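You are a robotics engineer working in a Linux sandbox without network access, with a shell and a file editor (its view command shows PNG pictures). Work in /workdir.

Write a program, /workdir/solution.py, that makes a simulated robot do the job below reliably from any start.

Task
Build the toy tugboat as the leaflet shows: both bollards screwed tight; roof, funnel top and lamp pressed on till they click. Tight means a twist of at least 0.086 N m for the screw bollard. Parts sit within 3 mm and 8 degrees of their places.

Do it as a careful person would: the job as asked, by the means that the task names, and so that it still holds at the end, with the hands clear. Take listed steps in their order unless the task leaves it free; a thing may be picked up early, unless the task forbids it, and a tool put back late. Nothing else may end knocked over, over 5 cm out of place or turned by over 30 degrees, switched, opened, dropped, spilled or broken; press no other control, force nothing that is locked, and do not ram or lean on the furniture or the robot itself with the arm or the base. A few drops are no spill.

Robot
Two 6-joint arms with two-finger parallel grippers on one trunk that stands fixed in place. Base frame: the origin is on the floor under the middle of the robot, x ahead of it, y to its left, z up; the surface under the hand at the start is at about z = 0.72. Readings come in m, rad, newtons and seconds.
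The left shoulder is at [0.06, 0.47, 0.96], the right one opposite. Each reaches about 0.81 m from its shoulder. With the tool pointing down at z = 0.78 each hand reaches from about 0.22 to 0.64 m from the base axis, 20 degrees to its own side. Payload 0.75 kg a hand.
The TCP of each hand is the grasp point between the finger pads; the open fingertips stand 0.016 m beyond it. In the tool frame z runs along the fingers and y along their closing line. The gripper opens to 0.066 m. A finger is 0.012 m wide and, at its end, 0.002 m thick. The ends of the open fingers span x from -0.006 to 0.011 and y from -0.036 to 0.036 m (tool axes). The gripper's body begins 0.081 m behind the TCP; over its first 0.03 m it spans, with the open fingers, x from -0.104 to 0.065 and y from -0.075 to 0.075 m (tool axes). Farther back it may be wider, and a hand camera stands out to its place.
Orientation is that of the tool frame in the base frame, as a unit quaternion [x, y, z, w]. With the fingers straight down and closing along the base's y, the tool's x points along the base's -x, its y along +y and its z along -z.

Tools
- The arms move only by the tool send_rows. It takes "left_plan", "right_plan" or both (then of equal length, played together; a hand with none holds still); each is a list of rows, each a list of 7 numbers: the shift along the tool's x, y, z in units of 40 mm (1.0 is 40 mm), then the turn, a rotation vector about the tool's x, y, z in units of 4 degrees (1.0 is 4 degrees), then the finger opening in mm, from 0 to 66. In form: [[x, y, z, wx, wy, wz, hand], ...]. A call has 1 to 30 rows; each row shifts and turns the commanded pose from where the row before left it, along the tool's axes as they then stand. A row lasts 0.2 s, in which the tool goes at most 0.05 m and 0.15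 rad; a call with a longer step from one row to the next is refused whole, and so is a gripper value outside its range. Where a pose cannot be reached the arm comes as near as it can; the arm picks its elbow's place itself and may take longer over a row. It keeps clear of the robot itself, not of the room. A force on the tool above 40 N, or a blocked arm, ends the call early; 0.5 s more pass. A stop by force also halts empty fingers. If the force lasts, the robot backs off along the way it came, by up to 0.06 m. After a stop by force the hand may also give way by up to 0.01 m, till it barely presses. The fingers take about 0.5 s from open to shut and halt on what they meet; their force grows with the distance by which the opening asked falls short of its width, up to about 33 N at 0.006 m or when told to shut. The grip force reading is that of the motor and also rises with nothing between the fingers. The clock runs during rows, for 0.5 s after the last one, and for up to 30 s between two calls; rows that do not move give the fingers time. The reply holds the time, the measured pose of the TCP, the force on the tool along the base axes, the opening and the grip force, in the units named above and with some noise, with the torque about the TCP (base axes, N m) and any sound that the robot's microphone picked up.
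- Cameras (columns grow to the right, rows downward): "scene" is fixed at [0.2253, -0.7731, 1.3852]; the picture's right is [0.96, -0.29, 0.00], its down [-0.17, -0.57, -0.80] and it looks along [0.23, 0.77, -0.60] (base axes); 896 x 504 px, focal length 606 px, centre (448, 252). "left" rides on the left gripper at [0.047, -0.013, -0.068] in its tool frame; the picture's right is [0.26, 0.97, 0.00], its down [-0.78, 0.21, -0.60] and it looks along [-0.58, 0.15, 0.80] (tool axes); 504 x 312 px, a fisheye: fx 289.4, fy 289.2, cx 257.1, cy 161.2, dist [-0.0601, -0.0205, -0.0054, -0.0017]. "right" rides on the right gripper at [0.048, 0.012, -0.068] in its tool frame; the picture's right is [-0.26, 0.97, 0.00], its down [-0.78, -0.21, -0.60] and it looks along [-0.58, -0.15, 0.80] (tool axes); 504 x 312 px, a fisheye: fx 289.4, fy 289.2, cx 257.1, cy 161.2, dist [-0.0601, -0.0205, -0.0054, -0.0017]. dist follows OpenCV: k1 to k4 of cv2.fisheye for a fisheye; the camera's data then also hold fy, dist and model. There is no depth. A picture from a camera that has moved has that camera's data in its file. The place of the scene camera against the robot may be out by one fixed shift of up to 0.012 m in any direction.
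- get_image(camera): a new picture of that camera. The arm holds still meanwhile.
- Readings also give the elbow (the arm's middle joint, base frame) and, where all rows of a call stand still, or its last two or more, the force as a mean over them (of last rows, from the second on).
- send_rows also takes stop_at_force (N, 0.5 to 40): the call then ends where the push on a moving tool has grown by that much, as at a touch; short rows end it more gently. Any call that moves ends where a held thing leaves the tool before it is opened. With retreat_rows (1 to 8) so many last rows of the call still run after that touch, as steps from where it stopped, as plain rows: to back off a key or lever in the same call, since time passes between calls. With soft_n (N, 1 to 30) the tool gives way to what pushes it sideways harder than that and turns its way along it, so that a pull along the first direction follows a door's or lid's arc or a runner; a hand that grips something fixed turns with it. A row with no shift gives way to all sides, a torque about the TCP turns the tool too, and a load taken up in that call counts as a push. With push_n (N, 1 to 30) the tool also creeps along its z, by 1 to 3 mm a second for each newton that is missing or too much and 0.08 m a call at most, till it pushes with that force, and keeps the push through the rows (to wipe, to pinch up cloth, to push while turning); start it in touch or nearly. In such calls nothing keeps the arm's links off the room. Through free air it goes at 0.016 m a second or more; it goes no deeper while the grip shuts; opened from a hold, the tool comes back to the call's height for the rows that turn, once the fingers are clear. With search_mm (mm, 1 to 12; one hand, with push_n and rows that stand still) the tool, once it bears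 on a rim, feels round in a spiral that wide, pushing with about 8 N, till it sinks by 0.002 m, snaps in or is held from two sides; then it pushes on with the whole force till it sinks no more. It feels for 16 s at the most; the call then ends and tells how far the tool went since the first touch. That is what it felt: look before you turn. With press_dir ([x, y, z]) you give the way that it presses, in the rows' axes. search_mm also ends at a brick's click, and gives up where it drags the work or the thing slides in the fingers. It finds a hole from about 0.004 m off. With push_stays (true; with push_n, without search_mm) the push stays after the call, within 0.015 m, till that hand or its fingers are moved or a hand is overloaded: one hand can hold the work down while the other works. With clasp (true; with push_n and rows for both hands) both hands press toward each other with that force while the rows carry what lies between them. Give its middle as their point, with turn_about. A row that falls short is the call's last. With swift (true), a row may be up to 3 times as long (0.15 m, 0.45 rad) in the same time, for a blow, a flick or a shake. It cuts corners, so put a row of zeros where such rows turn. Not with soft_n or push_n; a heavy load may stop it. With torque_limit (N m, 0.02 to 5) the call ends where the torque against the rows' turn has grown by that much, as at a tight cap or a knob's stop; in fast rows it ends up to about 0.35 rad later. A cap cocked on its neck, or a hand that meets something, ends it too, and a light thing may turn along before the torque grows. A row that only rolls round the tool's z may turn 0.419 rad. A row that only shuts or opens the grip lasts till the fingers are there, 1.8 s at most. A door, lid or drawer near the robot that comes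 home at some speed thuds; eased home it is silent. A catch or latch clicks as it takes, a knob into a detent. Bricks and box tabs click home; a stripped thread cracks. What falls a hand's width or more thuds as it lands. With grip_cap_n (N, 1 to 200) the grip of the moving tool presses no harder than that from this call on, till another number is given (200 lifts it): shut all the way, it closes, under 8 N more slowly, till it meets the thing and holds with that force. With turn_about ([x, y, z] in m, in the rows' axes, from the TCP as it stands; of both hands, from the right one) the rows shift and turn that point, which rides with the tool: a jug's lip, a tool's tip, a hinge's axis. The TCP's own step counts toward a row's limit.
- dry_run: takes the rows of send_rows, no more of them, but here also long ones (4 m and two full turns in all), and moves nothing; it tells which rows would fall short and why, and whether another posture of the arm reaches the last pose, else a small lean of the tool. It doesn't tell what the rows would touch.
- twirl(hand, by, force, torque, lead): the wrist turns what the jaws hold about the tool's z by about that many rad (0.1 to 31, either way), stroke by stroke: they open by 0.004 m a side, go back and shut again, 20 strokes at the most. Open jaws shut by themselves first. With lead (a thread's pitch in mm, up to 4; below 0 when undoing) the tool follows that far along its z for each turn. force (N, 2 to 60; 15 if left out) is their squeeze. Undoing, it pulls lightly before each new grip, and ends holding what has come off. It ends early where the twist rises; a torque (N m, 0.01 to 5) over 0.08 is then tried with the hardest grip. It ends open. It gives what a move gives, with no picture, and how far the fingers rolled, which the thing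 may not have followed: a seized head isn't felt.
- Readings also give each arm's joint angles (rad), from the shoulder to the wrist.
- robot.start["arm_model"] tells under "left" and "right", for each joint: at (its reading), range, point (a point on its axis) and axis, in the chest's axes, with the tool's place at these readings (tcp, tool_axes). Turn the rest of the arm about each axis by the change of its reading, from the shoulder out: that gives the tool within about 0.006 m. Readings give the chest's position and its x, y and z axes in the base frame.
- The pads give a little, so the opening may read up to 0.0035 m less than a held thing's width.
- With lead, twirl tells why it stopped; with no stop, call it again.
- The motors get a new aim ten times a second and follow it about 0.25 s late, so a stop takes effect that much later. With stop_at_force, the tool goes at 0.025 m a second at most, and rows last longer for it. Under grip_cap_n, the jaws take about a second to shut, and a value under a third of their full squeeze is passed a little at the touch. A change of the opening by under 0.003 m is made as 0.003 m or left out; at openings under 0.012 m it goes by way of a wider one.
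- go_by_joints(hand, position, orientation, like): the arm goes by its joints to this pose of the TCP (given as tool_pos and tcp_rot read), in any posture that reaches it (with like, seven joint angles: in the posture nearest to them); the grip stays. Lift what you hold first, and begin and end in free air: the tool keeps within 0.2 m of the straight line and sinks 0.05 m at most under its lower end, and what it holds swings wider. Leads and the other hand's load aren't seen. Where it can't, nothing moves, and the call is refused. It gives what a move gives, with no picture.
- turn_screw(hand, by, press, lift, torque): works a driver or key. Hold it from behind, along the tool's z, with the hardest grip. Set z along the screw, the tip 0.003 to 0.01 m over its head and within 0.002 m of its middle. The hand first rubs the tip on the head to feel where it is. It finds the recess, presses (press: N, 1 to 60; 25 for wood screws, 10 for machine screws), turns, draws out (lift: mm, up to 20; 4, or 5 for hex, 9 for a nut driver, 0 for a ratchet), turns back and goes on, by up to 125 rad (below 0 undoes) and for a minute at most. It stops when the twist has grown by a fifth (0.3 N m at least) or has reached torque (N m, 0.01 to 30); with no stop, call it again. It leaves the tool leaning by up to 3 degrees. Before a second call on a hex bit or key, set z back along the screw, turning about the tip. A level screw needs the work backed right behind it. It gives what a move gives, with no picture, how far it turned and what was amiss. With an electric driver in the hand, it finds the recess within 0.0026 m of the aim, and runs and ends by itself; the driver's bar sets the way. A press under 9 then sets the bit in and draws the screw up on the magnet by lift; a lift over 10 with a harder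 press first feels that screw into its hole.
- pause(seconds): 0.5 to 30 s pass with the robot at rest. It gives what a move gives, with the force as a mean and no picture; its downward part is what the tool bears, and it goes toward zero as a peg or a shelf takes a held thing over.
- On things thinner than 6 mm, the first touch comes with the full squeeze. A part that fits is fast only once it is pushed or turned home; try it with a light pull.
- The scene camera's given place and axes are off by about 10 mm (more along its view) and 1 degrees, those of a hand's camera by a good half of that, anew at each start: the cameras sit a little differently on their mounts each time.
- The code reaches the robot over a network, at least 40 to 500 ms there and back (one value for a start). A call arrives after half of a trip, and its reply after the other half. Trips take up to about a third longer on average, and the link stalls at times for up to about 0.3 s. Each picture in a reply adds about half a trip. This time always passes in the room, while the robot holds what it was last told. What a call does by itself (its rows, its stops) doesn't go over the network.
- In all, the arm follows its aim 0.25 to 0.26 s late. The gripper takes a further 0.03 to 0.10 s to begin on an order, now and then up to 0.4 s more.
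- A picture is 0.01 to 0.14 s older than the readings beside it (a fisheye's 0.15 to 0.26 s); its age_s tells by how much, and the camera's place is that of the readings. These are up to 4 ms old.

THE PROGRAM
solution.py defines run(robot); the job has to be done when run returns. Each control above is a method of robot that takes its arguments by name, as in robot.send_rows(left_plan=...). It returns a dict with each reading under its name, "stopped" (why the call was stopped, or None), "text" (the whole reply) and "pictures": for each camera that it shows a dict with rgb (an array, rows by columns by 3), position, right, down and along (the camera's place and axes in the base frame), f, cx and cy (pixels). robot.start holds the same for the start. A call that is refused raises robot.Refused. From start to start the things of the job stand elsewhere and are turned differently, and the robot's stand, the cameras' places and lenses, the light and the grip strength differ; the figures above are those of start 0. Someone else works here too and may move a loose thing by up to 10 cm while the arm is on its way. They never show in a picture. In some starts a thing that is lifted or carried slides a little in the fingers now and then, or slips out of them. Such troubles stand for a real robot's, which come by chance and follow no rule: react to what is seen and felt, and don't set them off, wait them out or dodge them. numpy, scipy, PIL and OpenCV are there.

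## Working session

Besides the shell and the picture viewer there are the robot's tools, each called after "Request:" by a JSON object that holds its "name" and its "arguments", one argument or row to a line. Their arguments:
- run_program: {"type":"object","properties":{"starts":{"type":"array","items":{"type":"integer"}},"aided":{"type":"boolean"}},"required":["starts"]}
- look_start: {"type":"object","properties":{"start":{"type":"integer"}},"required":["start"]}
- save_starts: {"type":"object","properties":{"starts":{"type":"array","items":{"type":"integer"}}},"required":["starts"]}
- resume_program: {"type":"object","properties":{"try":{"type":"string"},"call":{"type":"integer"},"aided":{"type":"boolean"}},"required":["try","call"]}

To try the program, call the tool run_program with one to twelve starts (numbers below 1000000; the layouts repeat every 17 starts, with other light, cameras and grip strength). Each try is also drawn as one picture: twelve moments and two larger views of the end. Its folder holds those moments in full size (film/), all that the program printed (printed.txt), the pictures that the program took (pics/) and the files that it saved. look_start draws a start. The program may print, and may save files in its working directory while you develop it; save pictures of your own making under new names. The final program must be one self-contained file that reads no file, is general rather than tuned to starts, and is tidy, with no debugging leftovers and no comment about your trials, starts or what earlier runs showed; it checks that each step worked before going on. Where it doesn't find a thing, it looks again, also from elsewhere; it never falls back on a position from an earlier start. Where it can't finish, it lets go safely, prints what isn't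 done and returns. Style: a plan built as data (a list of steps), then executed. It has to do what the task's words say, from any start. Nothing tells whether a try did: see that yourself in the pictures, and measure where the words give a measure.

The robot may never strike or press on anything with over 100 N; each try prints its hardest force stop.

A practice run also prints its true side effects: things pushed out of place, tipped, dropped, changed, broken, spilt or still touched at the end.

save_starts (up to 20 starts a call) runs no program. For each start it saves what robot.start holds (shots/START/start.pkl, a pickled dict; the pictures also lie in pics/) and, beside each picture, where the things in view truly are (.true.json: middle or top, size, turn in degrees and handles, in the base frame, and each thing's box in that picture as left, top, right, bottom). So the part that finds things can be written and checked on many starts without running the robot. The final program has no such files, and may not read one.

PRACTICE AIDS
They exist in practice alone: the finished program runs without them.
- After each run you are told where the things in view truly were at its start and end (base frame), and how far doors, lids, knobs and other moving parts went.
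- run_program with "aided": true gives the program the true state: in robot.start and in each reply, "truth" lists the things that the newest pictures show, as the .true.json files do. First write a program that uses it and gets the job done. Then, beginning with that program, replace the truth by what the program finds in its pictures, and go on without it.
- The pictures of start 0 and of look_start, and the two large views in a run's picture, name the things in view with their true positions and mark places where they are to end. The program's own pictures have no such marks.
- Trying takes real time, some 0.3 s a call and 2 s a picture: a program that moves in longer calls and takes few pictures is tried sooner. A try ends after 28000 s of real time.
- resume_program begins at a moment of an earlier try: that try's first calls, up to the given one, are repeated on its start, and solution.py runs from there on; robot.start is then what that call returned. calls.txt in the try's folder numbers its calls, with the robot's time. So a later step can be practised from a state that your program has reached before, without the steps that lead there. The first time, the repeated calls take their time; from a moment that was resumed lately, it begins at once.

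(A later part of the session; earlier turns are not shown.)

Request:
{"name": "run_program", "arguments": {
  "starts": [100,101,102,103,104,105,106,107,108,109]
}}

```text
start 100: the program ran to its end; ended at 1805 s after 999 calls; force stops 0; side effects: none; picture: runs/035_start100/film.png
truly, at the start (base frame, m): ballast weight middle [0.55, 0.322, 0.738], turned -166.0 degrees; ballast weight middle [0.407, 0.245, 0.738], turned 120.0 degrees; toy tug deck middle [0.305, -0.015, 0.737], turned -89.0 degrees; toy tug cabin middle [0.494, -0.349, 0.771], turned -120.0 degrees; wheelhouse middle [0.447, -0.205, 0.746], turned 61.0 degrees; red funnel ring middle [0.256, -0.322, 0.735], turned -162.0 degrees; white funnel ring middle [0.367, -0.347, 0.735], turned -133.0 degrees; red funnel ring middle [0.549, 0.001, 0.735], turned 110.0 degrees; toy mast middle [0.275, -0.242, 0.761], turned -83.0 degrees; pennant middle [0.361, -0.279, 0.737], turned -66.0 degrees; life ring middle [0.319, 0.316, 0.733], turned 165.0 degrees; toy barrel middle [0.427, 0.197, 0.742], turned 118.0 degrees; life ring middle [0.262, 0.216, 0.733], turned 175.0 degrees; toy barrel middle [0.378, 0.196, 0.742], turned 76.0 degrees; paddle wheel middle [0.525, 0.265, 0.751], turned -89.0 degrees; screw bollard middle [0.385, 0.313, 0.738], turned -92.0 degrees
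truly, at the end (base frame, m): toy tug deck middle [0.461, -0.028, 0.781], turned -91.0 degrees; toy tug cabin middle [0.46, -0.029, 0.821], turned -91.0 degrees; wheelhouse middle [0.459, -0.056, 0.832], turned 89.0 degrees; red funnel ring middle [0.46, -0.003, 0.849], turned -2.0 degrees; white funnel ring middle [0.46, -0.003, 0.835], turned 146.0 degrees; red funnel ring middle [0.461, -0.003, 0.821], turned 100.0 degrees; toy mast middle [0.46, -0.056, 0.89], turned 18.0 degrees; pennant middle [0.46, -0.044, 0.892], turned -94.0 degrees; life ring middle [0.428, 0.048, 0.783], turned -164.0 degrees; toy barrel middle [0.488, -0.099, 0.792], turned 35.0 degrees; life ring middle [0.497, 0.047, 0.783], turned 45.0 degrees; toy barrel middle [0.431, -0.098, 0.792], turned 125.0 degrees; paddle wheel middle [0.464, 0.137, 0.764], turned -91.0 degrees; screw bollard middle [0.463, 0.081, 0.788], turned -124.0 degrees; screw bollard middle [0.459, -0.133, 0.788], turned 155.0 degrees; wheelhouse roof middle [0.459, -0.056, 0.857], turned 89.0 degrees
pennant: the fingers did not get down beside the pennant
The tugboat is built.

start 101: the program ran to its end; ended at 1679 s after 930 calls; force stops 0; side effects: none; picture: runs/035_start101/film.png
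truly, at the start (base frame, m): ballast weight middle [0.61, 0.374, 0.738], turned -38.0 degrees; ballast weight middle [0.455, 0.238, 0.738], turned -154.0 degrees; toy tug deck middle [0.355, 0.035, 0.737], turned -89.0 degrees; toy tug cabin middle [0.575, -0.23, 0.771], turned -88.0 degrees; wheelhouse middle [0.485, -0.17, 0.746], turned -88.0 degrees; red funnel ring middle [0.609, -0.025, 0.735], turned 11.0 degrees; white funnel ring middle [0.394, -0.168, 0.735], turned 168.0 degrees; red funnel ring middle [0.405, -0.217, 0.735], turned -95.0 degrees; toy mast middle [0.325, -0.192, 0.761], turned -83.0 degrees; pennant middle [0.328, -0.238, 0.737], turned 0.0 degrees; life ring middle [0.33, 0.345, 0.733], turned -91.0 degrees; toy barrel middle [0.449, 0.319, 0.742], turned -101.0 degrees; life ring middle [0.33, 0.277, 0.733], turned -83.0 degrees; toy barrel middle [0.408, 0.306, 0.742], turned -166.0 degrees; paddle wheel middle [0.582, 0.265, 0.751], turned 27.0 degrees; screw bollard middle [0.52, 0.378, 0.738], turned -60.0 degrees
truly, at the end (base frame, m): toy tug deck middle [0.509, 0.021, 0.781], turned -91.0 degrees; toy tug cabin middle [0.509, 0.02, 0.821], turned -91.0 degrees; wheelhouse middle [0.509, -0.007, 0.832], turned -91.0 degrees; red funnel ring middle [0.509, 0.046, 0.849], turned -56.0 degrees; white funnel ring middle [0.509, 0.046, 0.835], turned -104.0 degrees; red funnel ring middle [0.509, 0.046, 0.821], turned -133.0 degrees; toy mast middle [0.509, -0.007, 0.89], turned -160.0 degrees; pennant middle [0.509, 0.005, 0.892], turned -93.0 degrees; life ring middle [0.477, 0.098, 0.783], turned -171.0 degrees; toy barrel middle [0.537, -0.051, 0.792], turned -57.0 degrees; life ring middle [0.546, 0.096, 0.783], turned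 35.0 degrees; toy barrel middle [0.479, -0.049, 0.792], turned -105.0 degrees; paddle wheel middle [0.513, 0.187, 0.764], turned -91.0 degrees; screw bollard middle [0.511, 0.131, 0.788], turned -101.0 degrees; screw bollard middle [0.508, -0.083, 0.788], turned 51.0 degrees; wheelhouse roof middle [0.509, -0.007, 0.858], turned -91.0 degrees
The tugboat is built.

start 102: the program ran to its end; ended at 2144 s after 1192 calls; force stops 0; side effects: none; picture: runs/035_start102/film.png
truly, at the start (base frame, m): ballast weight middle [0.657, 0.278, 0.738], turned -46.0 degrees; ballast weight middle [0.437, 0.101, 0.738], turned 76.0 degrees; toy tug deck middle [0.405, -0.065, 0.737], turned -89.0 degrees; toy tug cabin middle [0.643, -0.291, 0.771], turned 94.0 degrees; wheelhouse middle [0.535, -0.27, 0.746], turned -88.0 degrees; red funnel ring middle [0.399, -0.253, 0.735], turned 101.0 degrees; white funnel ring middle [0.462, -0.255, 0.735], turned 86.0 degrees; red funnel ring middle [0.614, -0.373, 0.735], turned -7.0 degrees; toy mast middle [0.375, -0.292, 0.761], turned -83.0 degrees; pennant middle [0.365, -0.332, 0.737], turned 140.0 degrees; life ring middle [0.408, 0.252, 0.733], turned -85.0 degrees; toy barrel middle [0.519, 0.124, 0.742], turned -102.0 degrees; life ring middle [0.47, 0.157, 0.733], turned 39.0 degrees; toy barrel middle [0.37, 0.118, 0.742], turned -95.0 degrees; paddle wheel middle [0.61, 0.18, 0.751], turned -76.0 degrees; screw bollard middle [0.475, 0.266, 0.738], turned 16.0 degrees
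truly, at the end (base frame, m): toy tug deck middle [0.559, -0.077, 0.781], turned -90.0 degrees; toy tug cabin middle [0.559, -0.077, 0.821], turned -90.0 degrees; wheelhouse middle [0.56, -0.104, 0.832], turned -90.0 degrees; red funnel ring middle [0.559, -0.051, 0.849], turned -145.0 degrees; white funnel ring middle [0.559, -0.051, 0.835], turned 158.0 degrees; red funnel ring middle [0.559, -0.051, 0.821], turned 62.0 degrees; toy mast middle [0.56, -0.103, 0.89], turned 6.0 degrees; pennant middle [0.56, -0.091, 0.892], turned -90.0 degrees; life ring middle [0.525, 0.0, 0.783], turned -22.0 degrees; toy barrel middle [0.529, -0.147, 0.792], turned -131.0 degrees; life ring middle [0.594, -0.001, 0.783], turned 91.0 degrees; toy barrel middle [0.588, -0.148, 0.792], turned -132.0 degrees; paddle wheel middle [0.562, 0.087, 0.764], turned -90.0 degrees; screw bollard middle [0.558, -0.182, 0.788], turned -57.0 degrees; screw bollard middle [0.561, 0.031, 0.788], turned 54.0 degrees; wheelhouse roof middle [0.56, -0.104, 0.857], turned -90.0 degrees
The tugboat is built.

start 103: the program ran to its end; ended at 1772 s after 975 calls; force stops 0; side effects: none; picture: runs/035_start103/film.png
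truly, at the start (base frame, m): ballast weight middle [0.569, 0.376, 0.738], turned 92.0 degrees; ballast weight middle [0.345, 0.267, 0.738], turned 82.0 degrees; toy tug deck middle [0.355, 0.035, 0.737], turned -89.0 degrees; toy tug cabin middle [0.582, -0.277, 0.771], turned 68.0 degrees; wheelhouse middle [0.485, -0.17, 0.746], turned -88.0 degrees; red funnel ring middle [0.389, -0.212, 0.735], turned -137.0 degrees; white funnel ring middle [0.287, -0.132, 0.735], turned -12.0 degrees; red funnel ring middle [0.374, -0.286, 0.735], turned 46.0 degrees; toy mast middle [0.325, -0.192, 0.761], turned -83.0 degrees; pennant middle [0.594, -0.143, 0.737], turned -27.0 degrees; life ring middle [0.356, 0.377, 0.733], turned -117.0 degrees; toy barrel middle [0.523, 0.228, 0.742], turned -24.0 degrees; life ring middle [0.411, 0.339, 0.733], turned -21.0 degrees; toy barrel middle [0.3, 0.311, 0.742], turned -54.0 degrees; paddle wheel middle [0.487, 0.299, 0.751], turned -34.0 degrees; screw bollard middle [0.285, 0.38, 0.738], turned -15.0 degrees
truly, at the end (base frame, m): toy tug deck middle [0.51, 0.021, 0.781], turned -91.0 degrees; toy tug cabin middle [0.51, 0.021, 0.821], turned -91.0 degrees; wheelhouse middle [0.508, -0.006, 0.832], turned -91.0 degrees; red funnel ring middle [0.51, 0.047, 0.821], turned 148.0 degrees; white funnel ring middle [0.51, 0.047, 0.835], turned 30.0 degrees; red funnel ring middle [0.51, 0.048, 0.849], turned -23.0 degrees; toy mast middle [0.508, -0.006, 0.89], turned -175.0 degrees; pennant middle [0.51, 0.007, 0.892], turned -96.0 degrees; life ring middle [0.477, 0.098, 0.783], turned -134.0 degrees; toy barrel middle [0.48, -0.05, 0.792], turned 62.0 degrees; life ring middle [0.547, 0.095, 0.783], turned 58.0 degrees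; toy barrel middle [0.537, -0.051, 0.792], turned 37.0 degrees; paddle wheel middle [0.513, 0.187, 0.764], turned -92.0 degrees; screw bollard middle [0.507, -0.083, 0.788], turned 111.0 degrees; screw bollard middle [0.512, 0.131, 0.788], turned 169.0 degrees; wheelhouse roof middle [0.508, -0.006, 0.858], turned 89.0 degrees
fore bollard: the fingers did not close on the bollard
The tugboat is built.

start 104: the program ran to its end; ended at 835 s after 487 calls; force stops 0; side effects: none; picture: runs/035_start104/film.png
truly, at the start (base frame, m): ballast weight middle [0.56, 0.228, 0.738], turned -50.0 degrees; ballast weight middle [0.505, 0.298, 0.738], turned 143.0 degrees; toy tug deck middle [0.305, 0.085, 0.737], turned -89.0 degrees; toy tug cabin middle [0.534, -0.188, 0.771], turned -126.0 degrees; wheelhouse middle [0.564, -0.022, 0.746], turned -97.0 degrees; red funnel ring middle [0.464, -0.098, 0.735], turned 79.0 degrees; white funnel ring middle [0.377, -0.206, 0.735], turned -84.0 degrees; red funnel ring middle [0.297, -0.239, 0.735], turned -114.0 degrees; toy mast middle [0.275, -0.142, 0.761], turned -83.0 degrees; pennant middle [0.232, -0.257, 0.737], turned 94.0 degrees; life ring middle [0.512, 0.426, 0.733], turned 161.0 degrees; toy barrel middle [0.427, 0.288, 0.742], turned -32.0 degrees; life ring middle [0.261, 0.328, 0.733], turned -161.0 degrees; toy barrel middle [0.443, 0.333, 0.742], turned 110.0 degrees; paddle wheel middle [0.342, 0.297, 0.751], turned 179.0 degrees; screw bollard middle [0.335, 0.426, 0.738], turned 132.0 degrees
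truly, at the end (base frame, m): toy tug deck middle [0.462, 0.074, 0.782], turned 90.0 degrees; toy tug cabin middle [0.534, -0.188, 0.771], turned -126.0 degrees; wheelhouse middle [0.564, -0.022, 0.746], turned -97.0 degrees; red funnel ring middle [0.464, -0.098, 0.735], turned 79.0 degrees; white funnel ring middle [0.377, -0.206, 0.735], turned -85.0 degrees; red funnel ring middle [0.297, -0.239, 0.735], turned -114.0 degrees; toy mast middle [0.275, -0.142, 0.761], turned -83.0 degrees; pennant middle [0.232, -0.258, 0.737], turned 94.0 degrees; life ring middle [0.512, 0.426, 0.733], turned 161.0 degrees; toy barrel middle [0.427, 0.288, 0.742], turned -32.0 degrees; life ring middle [0.261, 0.328, 0.733], turned -161.0 degrees; toy barrel middle [0.443, 0.333, 0.742], turned 110.0 degrees; paddle wheel middle [0.342, 0.297, 0.751], turned 179.0 degrees; screw bollard middle [0.335, 0.426, 0.738], turned 132.0 degrees; screw bollard middle [0.326, 0.362, 0.738], turned -93.0 degrees; wheelhouse roof middle [0.435, -0.21, 0.739], turned -89.0 degrees
deck: the deck does not sit in its place
deck: the deck does not sit in its place
deck: the deck does not sit in its place
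deck: the deck does not sit in its place
deck: the deck does not sit in its place
deck: the deck does not sit in its place
deck: the deck does not sit in its place
Giving up: deck keeps going wrong.
Not done: deck, aft bollard, fore bollard, port barrel, starboard barrel, port life ring, starboard life ring, cabin, lower red funnel ring, white funnel ring, upper red funnel ring, funnel top, wheelhouse, roof, mast, pennant, lamp, paddle wheel.

start 105: the program ran to its end; ended at 1856 s after 943 calls; force stops 0; side effects: none; picture: runs/035_start105/film.png
truly, at the start (base frame, m): ballast weight middle [0.297, 0.378, 0.738], turned -10.0 degrees; ballast weight middle [0.453, 0.274, 0.738], turned -101.0 degrees; toy tug deck middle [0.355, 0.035, 0.737], turned -89.0 degrees; toy tug cabin middle [0.575, -0.23, 0.771], turned -88.0 degrees; wheelhouse middle [0.395, -0.146, 0.746], turned -171.0 degrees; red funnel ring middle [0.281, -0.19, 0.735], turned -113.0 degrees; white funnel ring middle [0.28, -0.287, 0.735], turned 59.0 degrees; red funnel ring middle [0.608, -0.084, 0.735], turned -30.0 degrees; toy mast middle [0.325, -0.192, 0.761], turned -83.0 degrees; pennant middle [0.453, -0.161, 0.737], turned 50.0 degrees; life ring middle [0.353, 0.37, 0.733], turned -30.0 degrees; toy barrel middle [0.555, 0.247, 0.742], turned 93.0 degrees; life ring middle [0.399, 0.264, 0.733], turned 136.0 degrees; toy barrel middle [0.332, 0.286, 0.742], turned 87.0 degrees; paddle wheel middle [0.534, 0.327, 0.751], turned 25.0 degrees; screw bollard middle [0.607, 0.196, 0.738], turned -49.0 degrees
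truly, at the end (base frame, m): toy tug deck middle [0.509, 0.022, 0.781], turned -91.0 degrees; toy tug cabin middle [0.509, 0.022, 0.821], turned -91.0 degrees; wheelhouse middle [0.508, -0.005, 0.832], turned -91.0 degrees; red funnel ring middle [0.51, 0.048, 0.849], turned 50.0 degrees; white funnel ring middle [0.509, 0.048, 0.835], turned -83.0 degrees; red funnel ring middle [0.509, 0.048, 0.821], turned -50.0 degrees; toy mast middle [0.508, -0.005, 0.89], turned -12.0 degrees; pennant middle [0.508, 0.007, 0.892], turned -90.0 degrees; life ring middle [0.476, 0.099, 0.783], turned -95.0 degrees; toy barrel middle [0.479, -0.048, 0.792], turned 41.0 degrees; life ring middle [0.545, 0.097, 0.783], turned -149.0 degrees; toy barrel middle [0.537, -0.049, 0.792], turned 148.0 degrees; paddle wheel middle [0.512, 0.188, 0.764], turned -91.0 degrees; screw bollard middle [0.508, -0.082, 0.788], turned -18.0 degrees; screw bollard middle [0.511, 0.132, 0.788], turned -20.0 degrees; wheelhouse roof middle [0.508, -0.005, 0.857], turned -91.0 degrees
The tugboat is built.

start 106: the program ran to its end; ended at 1751 s after 1045 calls; force stops 0; side effects: none; picture: runs/035_start106/film.png
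truly, at the start (base frame, m): ballast weight middle [0.59, 0.372, 0.738], turned 28.0 degrees; ballast weight middle [0.353, 0.279, 0.738], turned -167.0 degrees; toy tug deck middle [0.405, 0.035, 0.737], turned -89.0 degrees; toy tug cabin middle [0.625, -0.23, 0.771], turned -88.0 degrees; wheelhouse middle [0.547, -0.192, 0.746], turned -1.0 degrees; red funnel ring middle [0.455, -0.155, 0.735], turned -86.0 degrees; white funnel ring middle [0.458, -0.265, 0.735], turned 72.0 degrees; red funnel ring middle [0.404, -0.279, 0.735], turned -176.0 degrees; toy mast middle [0.375, -0.192, 0.761], turned -83.0 degrees; pennant middle [0.348, -0.243, 0.737], turned -55.0 degrees; life ring middle [0.38, 0.345, 0.733], turned -91.0 degrees; toy barrel middle [0.378, 0.234, 0.742], turned 37.0 degrees; life ring middle [0.436, 0.28, 0.733], turned 70.0 degrees; toy barrel middle [0.556, 0.32, 0.742], turned -20.0 degrees; paddle wheel middle [0.62, 0.292, 0.751], turned -18.0 degrees; screw bollard middle [0.51, 0.363, 0.738], turned -120.0 degrees
truly, at the end (base frame, m): toy tug deck middle [0.558, 0.023, 0.781], turned -91.0 degrees; toy tug cabin middle [0.558, 0.023, 0.821], turned -91.0 degrees; wheelhouse middle [0.558, -0.004, 0.832], turned 89.0 degrees; red funnel ring middle [0.558, 0.048, 0.821], turned 1.0 degrees; white funnel ring middle [0.558, 0.048, 0.835], turned 31.0 degrees; red funnel ring middle [0.558, 0.049, 0.849], turned 135.0 degrees; toy mast middle [0.558, -0.004, 0.89], turned -139.0 degrees; pennant middle [0.559, 0.009, 0.892], turned -93.0 degrees; life ring middle [0.525, 0.099, 0.783], turned 3.0 degrees; toy barrel middle [0.529, -0.048, 0.792], turned -31.0 degrees; life ring middle [0.595, 0.098, 0.783], turned 13.0 degrees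; toy barrel middle [0.586, -0.048, 0.792], turned -110.0 degrees; paddle wheel middle [0.562, 0.189, 0.764], turned -91.0 degrees; screw bollard middle [0.558, -0.081, 0.788], turned 108.0 degrees; screw bollard middle [0.56, 0.133, 0.788], turned 171.0 degrees; wheelhouse roof middle [0.558, -0.004, 0.858], turned -91.0 degrees
funnel top: the left arm was stopped: stopped in row 4 (left hand): the held thing left the tool; the commanded pose is now the measured one
The tugboat is built.

start 107: the program ran to its end; ended at 475 s after 290 calls; force stops 0; side effects: tg ballast is still touched; picture: runs/035_start107/film.png
truly, at the start (base frame, m): ballast weight middle [0.552, -0.019, 0.738], turned 179.0 degrees; ballast weight middle [0.388, 0.139, 0.738], turned 5.0 degrees; toy tug deck middle [0.305, -0.115, 0.737], turned -89.0 degrees; toy tug cabin middle [0.538, -0.407, 0.771], turned 121.0 degrees; wheelhouse middle [0.435, -0.32, 0.746], turned -88.0 degrees; red funnel ring middle [0.548, -0.299, 0.735], turned -75.0 degrees; white funnel ring middle [0.355, -0.429, 0.735], turned -89.0 degrees; red funnel ring middle [0.391, -0.373, 0.735], turned -99.0 degrees; toy mast middle [0.275, -0.342, 0.761], turned -83.0 degrees; pennant middle [0.338, -0.339, 0.737], turned 134.0 degrees; life ring middle [0.405, 0.199, 0.733], turned -137.0 degrees; toy barrel middle [0.344, 0.109, 0.742], turned 0.0 degrees; life ring middle [0.28, 0.127, 0.733], turned -83.0 degrees; toy barrel middle [0.27, 0.068, 0.742], turned -95.0 degrees; paddle wheel middle [0.525, 0.165, 0.751], turned -89.0 degrees; screw bollard middle [0.501, 0.22, 0.738], turned 5.0 degrees
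truly, at the end (base frame, m): ballast weight middle [0.552, 0.015, 0.738], turned -178.0 degrees; ballast weight middle [0.433, 0.135, 0.738], turned 1.0 degrees; toy tug deck middle [0.305, -0.115, 0.737], turned -89.0 degrees; toy tug cabin middle [0.538, -0.407, 0.771], turned 121.0 degrees; wheelhouse middle [0.435, -0.32, 0.746], turned -88.0 degrees; red funnel ring middle [0.548, -0.299, 0.735], turned -75.0 degrees; white funnel ring middle [0.355, -0.429, 0.735], turned -89.0 degrees; red funnel ring middle [0.391, -0.373, 0.735], turned -99.0 degrees; toy mast middle [0.275, -0.342, 0.761], turned -83.0 degrees; pennant middle [0.338, -0.339, 0.737], turned 134.0 degrees; life ring middle [0.405, 0.199, 0.733], turned -137.0 degrees; toy barrel middle [0.344, 0.109, 0.742], turned 0.0 degrees; life ring middle [0.28, 0.127, 0.733], turned -83.0 degrees; toy barrel middle [0.27, 0.068, 0.742], turned -95.0 degrees; paddle wheel middle [0.525, 0.165, 0.751], turned -89.0 degrees; screw bollard middle [0.501, 0.22, 0.738], turned 5.0 degrees
aft ballast weight: the ballast weight did not go in
aft ballast weight: something is in the way of the ballast weight
aft ballast weight: something is in the way of the ballast weight
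aft ballast weight: something is in the way of the ballast weight
aft ballast weight: something is in the way of the ballast weight
aft ballast weight: something is in the way of the ballast weight
aft ballast weight: something is in the way of the ballast weight
Giving up: aft ballast weight keeps going wrong.
winding up: something is in the way of the ballast weight
winding up: something is in the way of the ballast weight
winding up: something is in the way of the ballast weight
winding up: something is in the way of the ballast weight
winding up: something is in the way of the ballast weight
winding up: something is in the way of the ballast weight
winding up: something is in the way of the ballast weight
Giving up: winding up keeps going wrong.
Not done: aft ballast weight, fore ballast weight, deck, aft bollard, fore bollard, port barrel, starboard barrel, port life ring, starboard life ring, cabin, lower red funnel ring, white funnel ring, upper red funnel ring, funnel top, wheelhouse, roof, mast, pennant, lamp, paddle wheel.

start 108: the program ran to its end; ended at 2570 s after 1283 calls; force stops 0; side effects: none; picture: runs/035_start108/film.png
truly, at the start (base frame, m): ballast weight middle [0.439, 0.4, 0.738], turned -72.0 degrees; ballast weight middle [0.494, 0.351, 0.738], turned 28.0 degrees; toy tug deck middle [0.355, 0.085, 0.737], turned -89.0 degrees; toy tug cabin middle [0.604, -0.178, 0.771], turned 75.0 degrees; wheelhouse middle [0.316, -0.208, 0.746], turned 53.0 degrees; red funnel ring middle [0.603, 0.049, 0.735], turned 18.0 degrees; white funnel ring middle [0.422, -0.245, 0.735], turned 5.0 degrees; red funnel ring middle [0.418, -0.161, 0.735], turned -124.0 degrees; toy mast middle [0.325, -0.142, 0.761],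 turned -83.0 degrees; pennant middle [0.31, -0.073, 0.737], turned -3.0 degrees; life ring middle [0.33, 0.395, 0.733], turned -91.0 degrees; toy barrel middle [0.38, 0.268, 0.742], turned -95.0 degrees; life ring middle [0.344, 0.335, 0.733], turned 62.0 degrees; toy barrel middle [0.297, 0.308, 0.742], turned -17.0 degrees; paddle wheel middle [0.55, 0.337, 0.751], turned 1.0 degrees; screw bollard middle [0.611, 0.42, 0.738], turned 32.0 degrees
truly, at the end (base frame, m): toy tug deck middle [0.509, 0.071, 0.781], turned -90.0 degrees; toy tug cabin middle [0.508, 0.071, 0.821], turned -90.0 degrees; wheelhouse middle [0.509, 0.044, 0.832], turned -90.0 degrees; red funnel ring middle [0.508, 0.096, 0.821], turned -64.0 degrees; white funnel ring middle [0.508, 0.096, 0.835], turned -41.0 degrees; red funnel ring middle [0.508, 0.096, 0.849], turned -1.0 degrees; toy mast middle [0.509, 0.044, 0.89], turned -58.0 degrees; pennant middle [0.509, 0.055, 0.892], turned -91.0 degrees; life ring middle [0.473, 0.147, 0.783], turned -121.0 degrees; toy barrel middle [0.538, 0.0, 0.792], turned -32.0 degrees; life ring middle [0.543, 0.147, 0.783], turned -42.0 degrees; toy barrel middle [0.48, 0.0, 0.792], turned -147.0 degrees; paddle wheel middle [0.511, 0.237, 0.764], turned -90.0 degrees; screw bollard middle [0.508, -0.033, 0.788], turned 19.0 degrees; screw bollard middle [0.509, 0.181, 0.788], turned -129.0 degrees; wheelhouse roof middle [0.509, 0.044, 0.858], turned -90.0 degrees
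deck: the deck has slipped out
fore bollard: the bollard did not come tight
The tugboat is built.

start 109: the program ran to its end; ended at 1846 s after 995 calls; force stops 0; side effects: none; picture: runs/035_start109/film.png
truly, at the start (base frame, m): ballast weight middle [0.466, 0.221, 0.738], turned 65.0 degrees; ballast weight middle [0.435, 0.125, 0.738], turned -84.0 degrees; toy tug deck middle [0.275, -0.079, 0.737], turned 101.0 degrees; toy tug cabin middle [0.525, -0.38, 0.771], turned -88.0 degrees; wheelhouse middle [0.457, -0.326, 0.746], turned -90.0 degrees; red funnel ring middle [0.352, -0.284, 0.735], turned -163.0 degrees; white funnel ring middle [0.373, -0.446, 0.735], turned -74.0 degrees; red funnel ring middle [0.322, -0.347, 0.735], turned -39.0 degrees; toy mast middle [0.275, -0.342, 0.761], turned -83.0 degrees; pennant middle [0.239, -0.386, 0.737], turned 65.0 degrees; life ring middle [0.28, 0.195, 0.733], turned -91.0 degrees; toy barrel middle [0.517, 0.078, 0.742], turned -145.0 degrees; life ring middle [0.401, 0.189, 0.733], turned -163.0 degrees; toy barrel middle [0.334, 0.096, 0.742], turned 125.0 degrees; paddle wheel middle [0.54, 0.158, 0.751], turned 172.0 degrees; screw bollard middle [0.341, 0.21, 0.738], turned -74.0 degrees
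truly, at the end (base frame, m): toy tug deck middle [0.461, -0.125, 0.781], turned -90.0 degrees; toy tug cabin middle [0.46, -0.125, 0.821], turned -90.0 degrees; wheelhouse middle [0.46, -0.152, 0.832], turned -90.0 degrees; red funnel ring middle [0.46, -0.098, 0.821], turned 165.0 degrees; white funnel ring middle [0.46, -0.098, 0.835], turned -85.0 degrees; red funnel ring middle [0.46, -0.099, 0.849], turned -72.0 degrees; toy mast middle [0.461, -0.152, 0.89], turned -76.0 degrees; pennant middle [0.461, -0.139, 0.892], turned -90.0 degrees; life ring middle [0.426, -0.049, 0.783], turned 9.0 degrees; toy barrel middle [0.432, -0.196, 0.792], turned -139.0 degrees; life ring middle [0.496, -0.05, 0.783], turned 119.0 degrees; toy barrel middle [0.49, -0.196, 0.792], turned 95.0 degrees; paddle wheel middle [0.461, 0.039, 0.764], turned 90.0 degrees; screw bollard middle [0.459, -0.231, 0.788], turned -126.0 degrees; screw bollard middle [0.46, -0.017, 0.788], turned -81.0 degrees; wheelhouse roof middle [0.46, -0.152, 0.857], turned -90.0 degrees
The tugboat is built.
```

```bash
cd /workdir; sort -k2 -n /tmp/mem.log | tail -2; pkill -f "free -m" ; ls runs/035_start107 runs/035_start104; ls runs/035_start107/pics | wc -l; ls runs/035_start107/pics | sed -n '1,6p;100,400p' | grep png | tr '\n' ' '; head -c 1500 runs/035_start107/calls.txt
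```

```text
20:52:23 2092 1892
20:53:23 2239 1745
runs/035_start104:
calls.txt
film
film.png
pics
printed.txt
solution.py

runs/035_start107:
calls.txt
film
film.png
pics
printed.txt
solution.py
150
000_left.png 000_right.png 000_scene.png 224_left.png 226_left.png 232_left.png 234_left.png 240_left.png 243_left.png 249_left.png 251_left.png 257_left.png 259_left.png 266_left.png 268_left.png 274_left.png 276_left.png 283_left.png 285_left.png 291_left.png 293_left.png 299_left.png 301_left.png 308_left.png 310_left.png 316_left.png 318_left.png 324_left.png 327_left.png 1 0.9 s go_by_joints
2 4.8 s send_rows
3 5.6 s go_by_joints
4 8.8 s send_rows
5 8.9 s get_image
6 9.7 s go_by_joints
7 11.5 s send_rows
8 12.4 s send_rows
9 12.5 s get_image
10 13.6 s send_rows
11 13.8 s get_image
12 14.6 s go_by_joints
13 16.4 s send_rows
14 17.6 s send_rows
15 17.6 s get_image
16 21.7 s go_by_joints
17 24.9 s send_rows
18 25.0 s get_image
19 26.1 s go_by_joints
20 29.6 s send_rows
21 29.7 s get_image
22 30.9 s go_by_joints
23 33.0 s send_rows
24 33.1 s get_image
25 34.2 s go_by_joints
26 38.6 s send_rows
27 38.6 s get_image
28 39.8 s go_by_joints
29 43.0 s send_rows
30 43.1 s get_image
31 43.9 s go_by_joints
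32 47.5 s send_rows
33 47.6 s get_image
34 48.5 s go_by_joints
35 51.0 s send_rows
36 51.3 s get_image
37 52.1 s go_by_joints
38 54.7 s send_rows
39 54.8 s get_image
40 55.7 s go_by_joints
41 58.1 s send_rows
42 58.9 s go_by_joints
43 62.9 s send_rows
44 63.0 s get_image
45 63.8 s go_by_joints
46 65.6 s send_rows
47 66.5 s send_rows
48 66.6 s get_image
49 67.6 s send_rows
50 67.7 s get_image
51 68.6 s go_by_joints
52 70.2 s send_rows
53 71.4 s send_rows
54 71.5 s get_image
55 73.4 s go_by_joints
56 75.8 s send_rows
57 75.8 s get_image
58 77.0 s go_by_joints
59 80.9 s send_rows
60 81.0 s get_image
61 82.1 s go_by_joints
62 84.7 s send_rows
63 84.7 s get_image
64 85.8 s go_by_joints
65 90.4 s send_rows
66 90.5 s get_image
67 91.7 s go_by_joints
68 94.2 s send_rows
69 94.3 s get_image
70 95.3 s go_by_joints
71 98.3 s send_rows
72 98.3 s get_image
73 99.2 s
```

View /workdir/runs/035_start107/film.png

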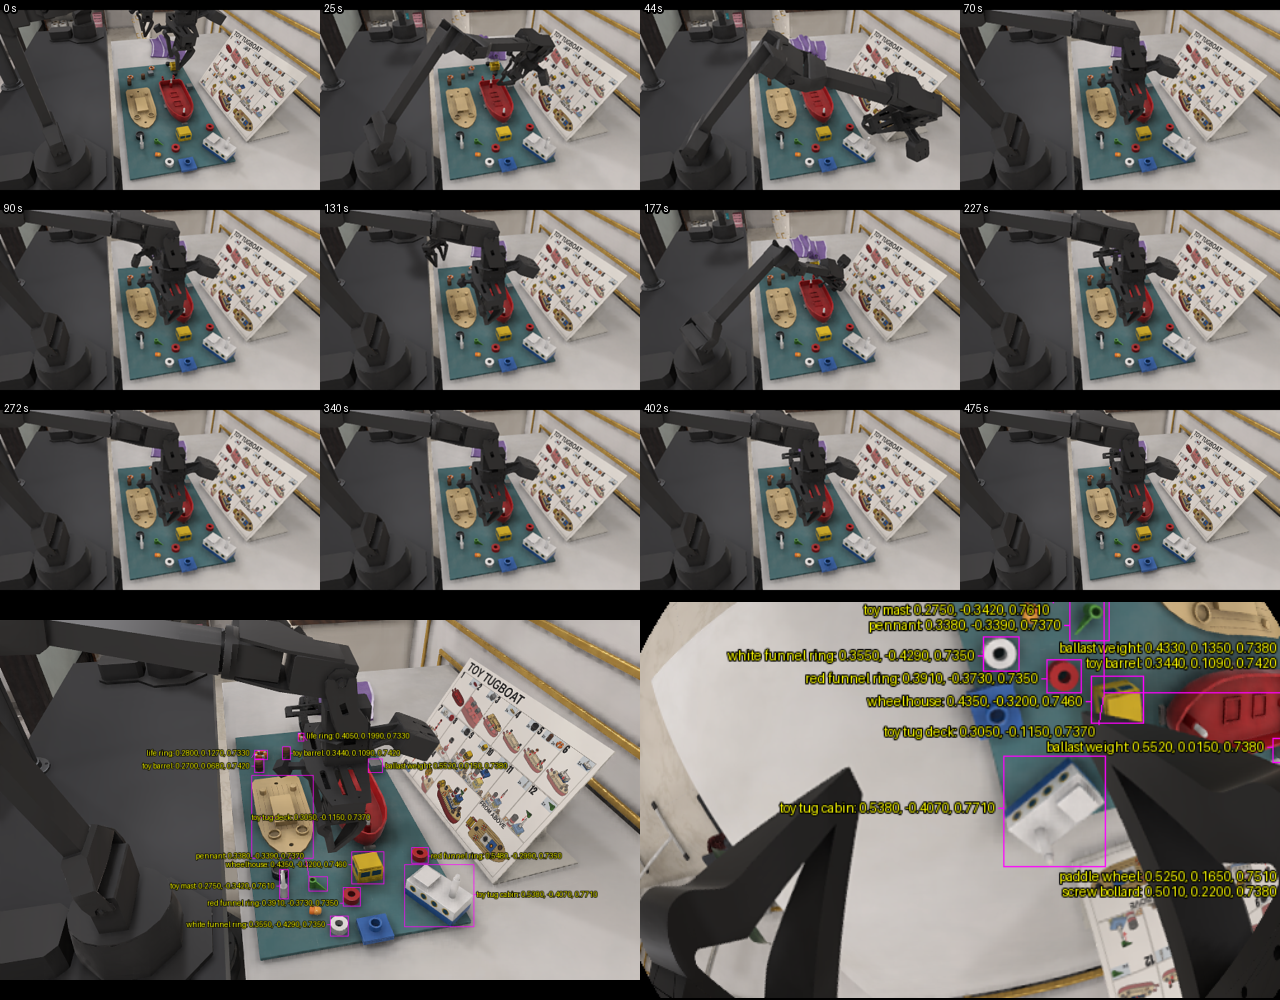

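```bash
cd /workdir; ls runs/035_start107/pics | grep png | sed -n '30,60p' | tr '\n' ' '; grep -n get_image runs/035_start107/calls.txt | sed -n '28,60p' | tr '\n' ';'; cat mont.py
```

```text
105_left.png 112_right.png 133_left.png 136_left.png 139_left.png 144_left.png 151_left.png 155_left.png 158_left.png 162_left.png 167_left.png 171_left.png 176_left.png 180_left.png 185_left.png 195_left.png 199_left.png 204_left.png 213_left.png 217_left.png 224_left.png 226_left.png 232_left.png 234_left.png 240_left.png 243_left.png 249_left.png 251_left.png 257_left.png 259_left.png 266_left.png 92:92 166.8 s get_image;110:110 198.6 s get_image;113:113 202.4 s get_image;116:116 207.8 s get_image;120:120 225.2 s get_image;126:126 232.8 s get_image;130:130 238.9 s get_image;132:132 241.6 s get_image;136:136 250.3 s get_image;140:140 260.6 s get_image;144:144 266.8 s get_image;148:148 275.3 s get_image;152:152 285.7 s get_image;156:156 291.8 s get_image;165:165 308.3 s get_image;169:169 318.8 s get_image;173:173 324.9 s get_image;181:181 339.9 s get_image;185:185 350.3 s get_image;191:191 360.5 s get_image;193:193 363.0 s get_image;199:199 369.9 s get_image;201:201 372.3 s get_image;207:207 379.0 s get_image;209:209 381.4 s get_image;215:215 388.1 s get_image;217:217 390.5 s get_image;223:223 397.3 s get_image;225:225 399.7 s get_image;231:231 406.5 s get_image;233:233 408.9 s get_image;239:239 415.6 s get_image;241:241 418.0 s get_image;import cv2,numpy as np,sys
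def mont(ims,out,cols=2,scale=1.8,rot=False,labels=None):
    L=[]
    for i,im in enumerate(ims):
        if isinstance(im,str): im=cv2.imread(im)
        if rot: im=im[::-1,::-1]
        im=cv2.resize(np.ascontiguousarray(im),None,fx=scale,fy=scale,interpolation=cv2.INTER_CUBIC)
        if labels: cv2.putText(im,str(labels[i]),(4,16),0,0.55,(0,255,255),1,cv2.LINE_AA)
        L.append(im)
    h=max(i.shape[0] for i in L); w=max(i.shape[1] for i in L)
    L=[np.pad(i,((0,h-i.shape[0]),(0,w-i.shape[1]),(0,0))) for i in L]
    while len(L)%cols: L.append(L[0]*0)
    cv2.imwrite(out,np.vstack([np.hstack(L[k:k+cols]) for k in range(0,len(L),cols)]))
if __name__=='__main__':
    import os
    mont(sys.argv[4:],sys.argv[1],int(sys.argv[2]),float(sys.argv[3]),labels=[os.path.basename(p) for p in sys.argv[4:]])
```

```bash
cd /workdir; p=runs/035_start107/pics; python3 mont.py v/a.png 4 1.0 $p/{155,158,162,167,171,176,180,185,195,199,204,213,217,224,226,232}_left.png
```

```text
(no output)
```

View /workdir/v/a.png

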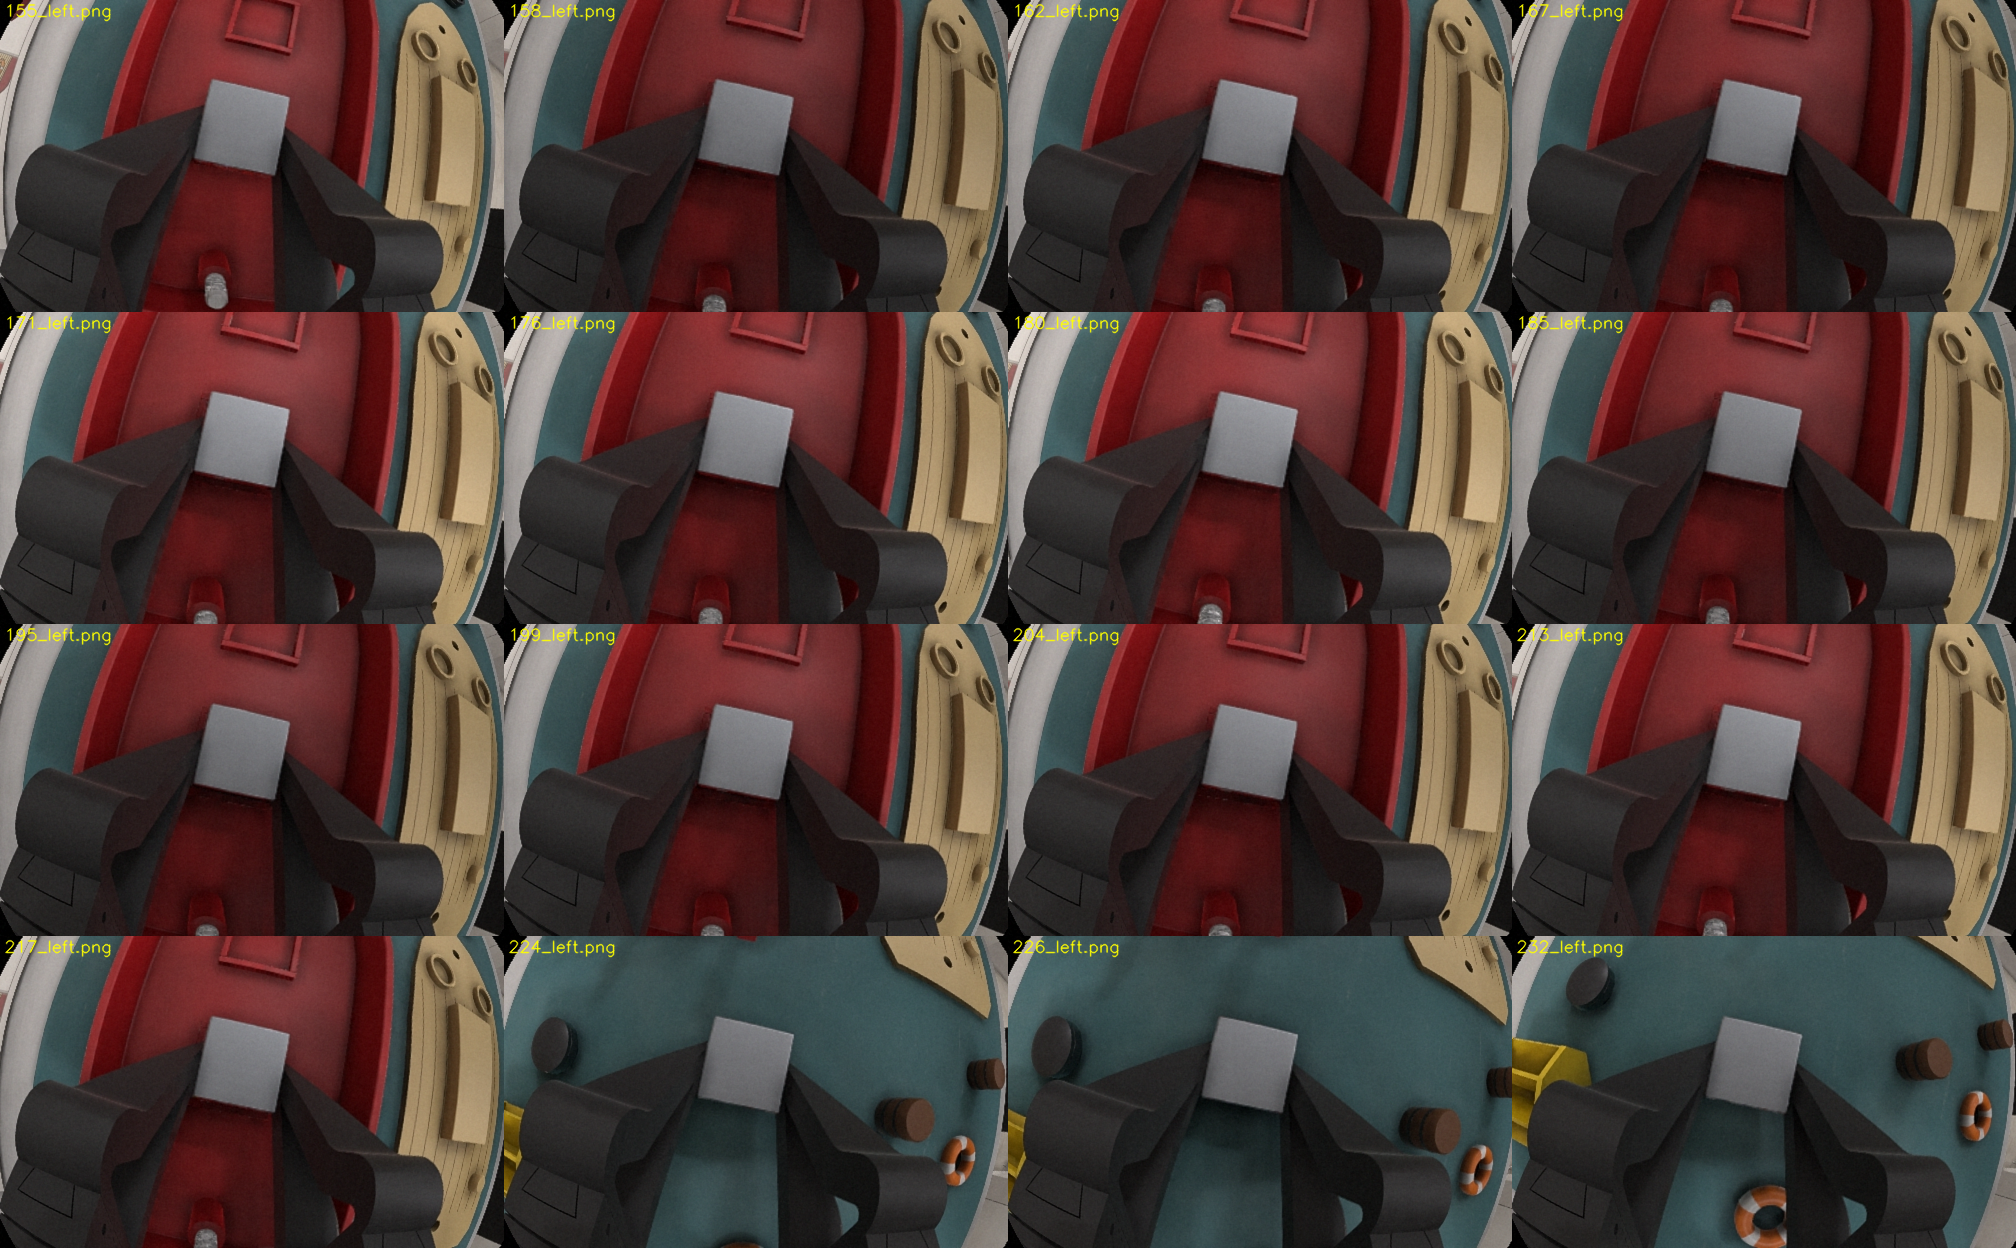

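```bash
cd /workdir; p=runs/035_start107/pics; python3 mont.py v/a.png 3 1.3 $p/{136,139,144,151,155,158}_left.png; cat $p/151_left.json; sed -n 116,135p runs/035_start107/calls.txt | tr '\n' ';'; sed -n 1,40p dev/t43.py; cat dev/rec.py
```

```text
{"position": [0.3908, 0.1525, 0.8162], "right": [-0.965, -0.2244, 0.1357], "down": [-0.2301, 0.9728, -0.0275], "along": [-0.1259, -0.0578, -0.9904], "f": 289.4, "cx": 257.1, "cy": 161.2, "fy": 289.2, "dist": [-0.0601, -0.0205, -0.0054, -0.0017], "model": "fisheye", "age_s": 0.216}116 207.8 s get_image;117 215.2 s go_by_joints;118 221.7 s send_rows;119 225.1 s send_rows;120 225.2 s get_image;121 227.1 s send_rows;122 228.6 s send_rows;123 230.2 s send_rows;124 231.8 s send_rows;125 232.8 s send_rows;126 232.8 s get_image;127 234.4 s send_rows;128 235.3 s go_by_joints;129 238.9 s send_rows;130 238.9 s get_image;131 241.6 s send_rows;132 241.6 s get_image;133 243.3 s send_rows;134 246.7 s send_rows;135 250.2 s send_rows;"""bundle adjustment of the finished boat: heights and height scales of the parts"""
from replay import *
import copy
def shots_of(run,lo,hi):
    look_of(run,hi); R,G=_c[run_of(run)] if False else __import__('replay')._c[run_of(run)]
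    st=pickle.load(open(sorted(glob.glob(f'/workdir/runs/{run}/state*.pkl'))[-1],'rb')); link=L(); link.reply=R[0][3]
    arms={}
    for d in st['arms']:
        a=Arm(link,d['side']); a.__dict__.update(d); a.trim=np.eye(4); arms[a.side]=a
    out=[]
    for k,(f,kw,r) in G.items():
        if lo<=k<=hi:
            d=dict(r['pictures'][kw['camera']]); d['rgb']=cv2.imread(f)[...,::-1]; a=arms[kw['camera']]; a.read([x[3] for x in R if x[0]<=k and 'left_opening' in x[3]][-1]); p=Picture(d)
            a.joints=a.fused(p.given@inverse(a.nominal_mount)); out.append(Shot(a,p))
    P=[Part(KINDS[k],p) for k,p,f in st['parts']]
    for p in P: p.fitted=True
    return out,P
if __name__=='__main__':
  for run,lo,hi in(('029_start0',1040,1064),('029_start13',977,1000),('029_start14',1166,1190)):
    shots,P=shots_of(run,lo,hi); first=[p.pose.copy() for p in P]
    for s in shots:
        register(s,P,{p:play(p) for p in P},[p for p in P if p.kind is not BOARD],DRIFT*2,(8,4,2))
        for p,f in zip(P,first): p.pose=f.copy()
    n=6*len(shots)+7*len(P); tot=np.zeros(n); scale=np.zeros(len(P))
    spread=np.concatenate([np.tile([5*MM]*3+[0.02]*3,len(shots))]+[[1e-6]*7 if p.kind is HULL else [0.7*MM,0.7*MM,3*MM,0.004,0.004,0.01,0.03] for p in P])
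    for p in P: p.shape=copy.copy(p.shape); p.v0=p.shape.vertices.copy()
    for reach in(5,4,3,3,2,2,2):
        found=[(i,s,p,e) for i,s in enumerate(shots) for p,e in s.edges(P,P,reach,2.0)]
        normal,pull=np.diag(spread**-2),tot/spread**2; fits=[]
        for i,s,p,e in found:
            miss,slope,w=edge_terms(s.picture,inverse(s.camera)@p.pose,e,max(0.6,0.4*reach))
            T=np.hstack([-in_frame(slope,p.pose,s.camera),slope,slope[:,2:3]*e.points[:,2:3]]); ix=np.append(np.arange(6)+6*i,6*len(shots)+7*P.index(p)+np.arange(7))
            normal[np.ix_(ix,ix)]+=T.T@(T*w[:,None]); pull[ix]+=T.T@(w*miss); fits.extend((abs(miss)<0.8)&(w>0))
        step=-np.linalg.solve(normal,pull); tot+=step
        for i,s in enumerate(shots): s.slack=s.slack@nudge(step[6*i:6*i+6])
        for j,p in enumerate(P):
            o=6*len(shots)+7*j; p.pose=p.pose@nudge(step[o:o+6]); p.shape.vertices=p.v0*(1,1,1+tot[o+6])
    print(run,len(shots),np.mean(fits))
    for j,p in sorted(enumerate(P),key=lambda x:first[x[0]][2,3]):
        o=6*len(shots)+7*j; z=(p.pose[2,3]-BOARD_TOP)*1000
import pickle,numpy as np,os,time
class TimeUp(BaseException): pass
class Rec:
    """records calls; rgb is left to the run's pics folder"""
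    def __init__(s,robot):
        s.robot=robot; s.start=robot.start; s.Refused=robot.Refused; s.n=0; s.limit=1e18; s.f=open('rec.pkl','wb'); s._put('start',{},robot.start)
    def _put(s,name,kw,r):
        r=dict(r)
        if 'pictures' in r: r['pictures']={c:{k:v for k,v in p.items() if k!='rgb'} for c,p in r['pictures'].items()}
        pickle.dump((s.n,name,kw,r),s.f); s.f.flush()
    def note(s,*a): pickle.dump((s.n,'note',a,{}),s.f); s.f.flush()
    def __getattr__(s,name):
        def f(**kw):
            if time.time()>s.limit or os.path.exists('/workdir/STOP'): raise TimeUp()
            s.n+=1; r=getattr(s.robot,name)(**kw); s._put(name,kw,r); return r
        return f
def records(run):
    out=[]
    with open(f'/workdir/runs/{run}/rec.pkl','rb') as f:
        while True:
            try: out.append(pickle.load(f))
            except Exception: return out
```

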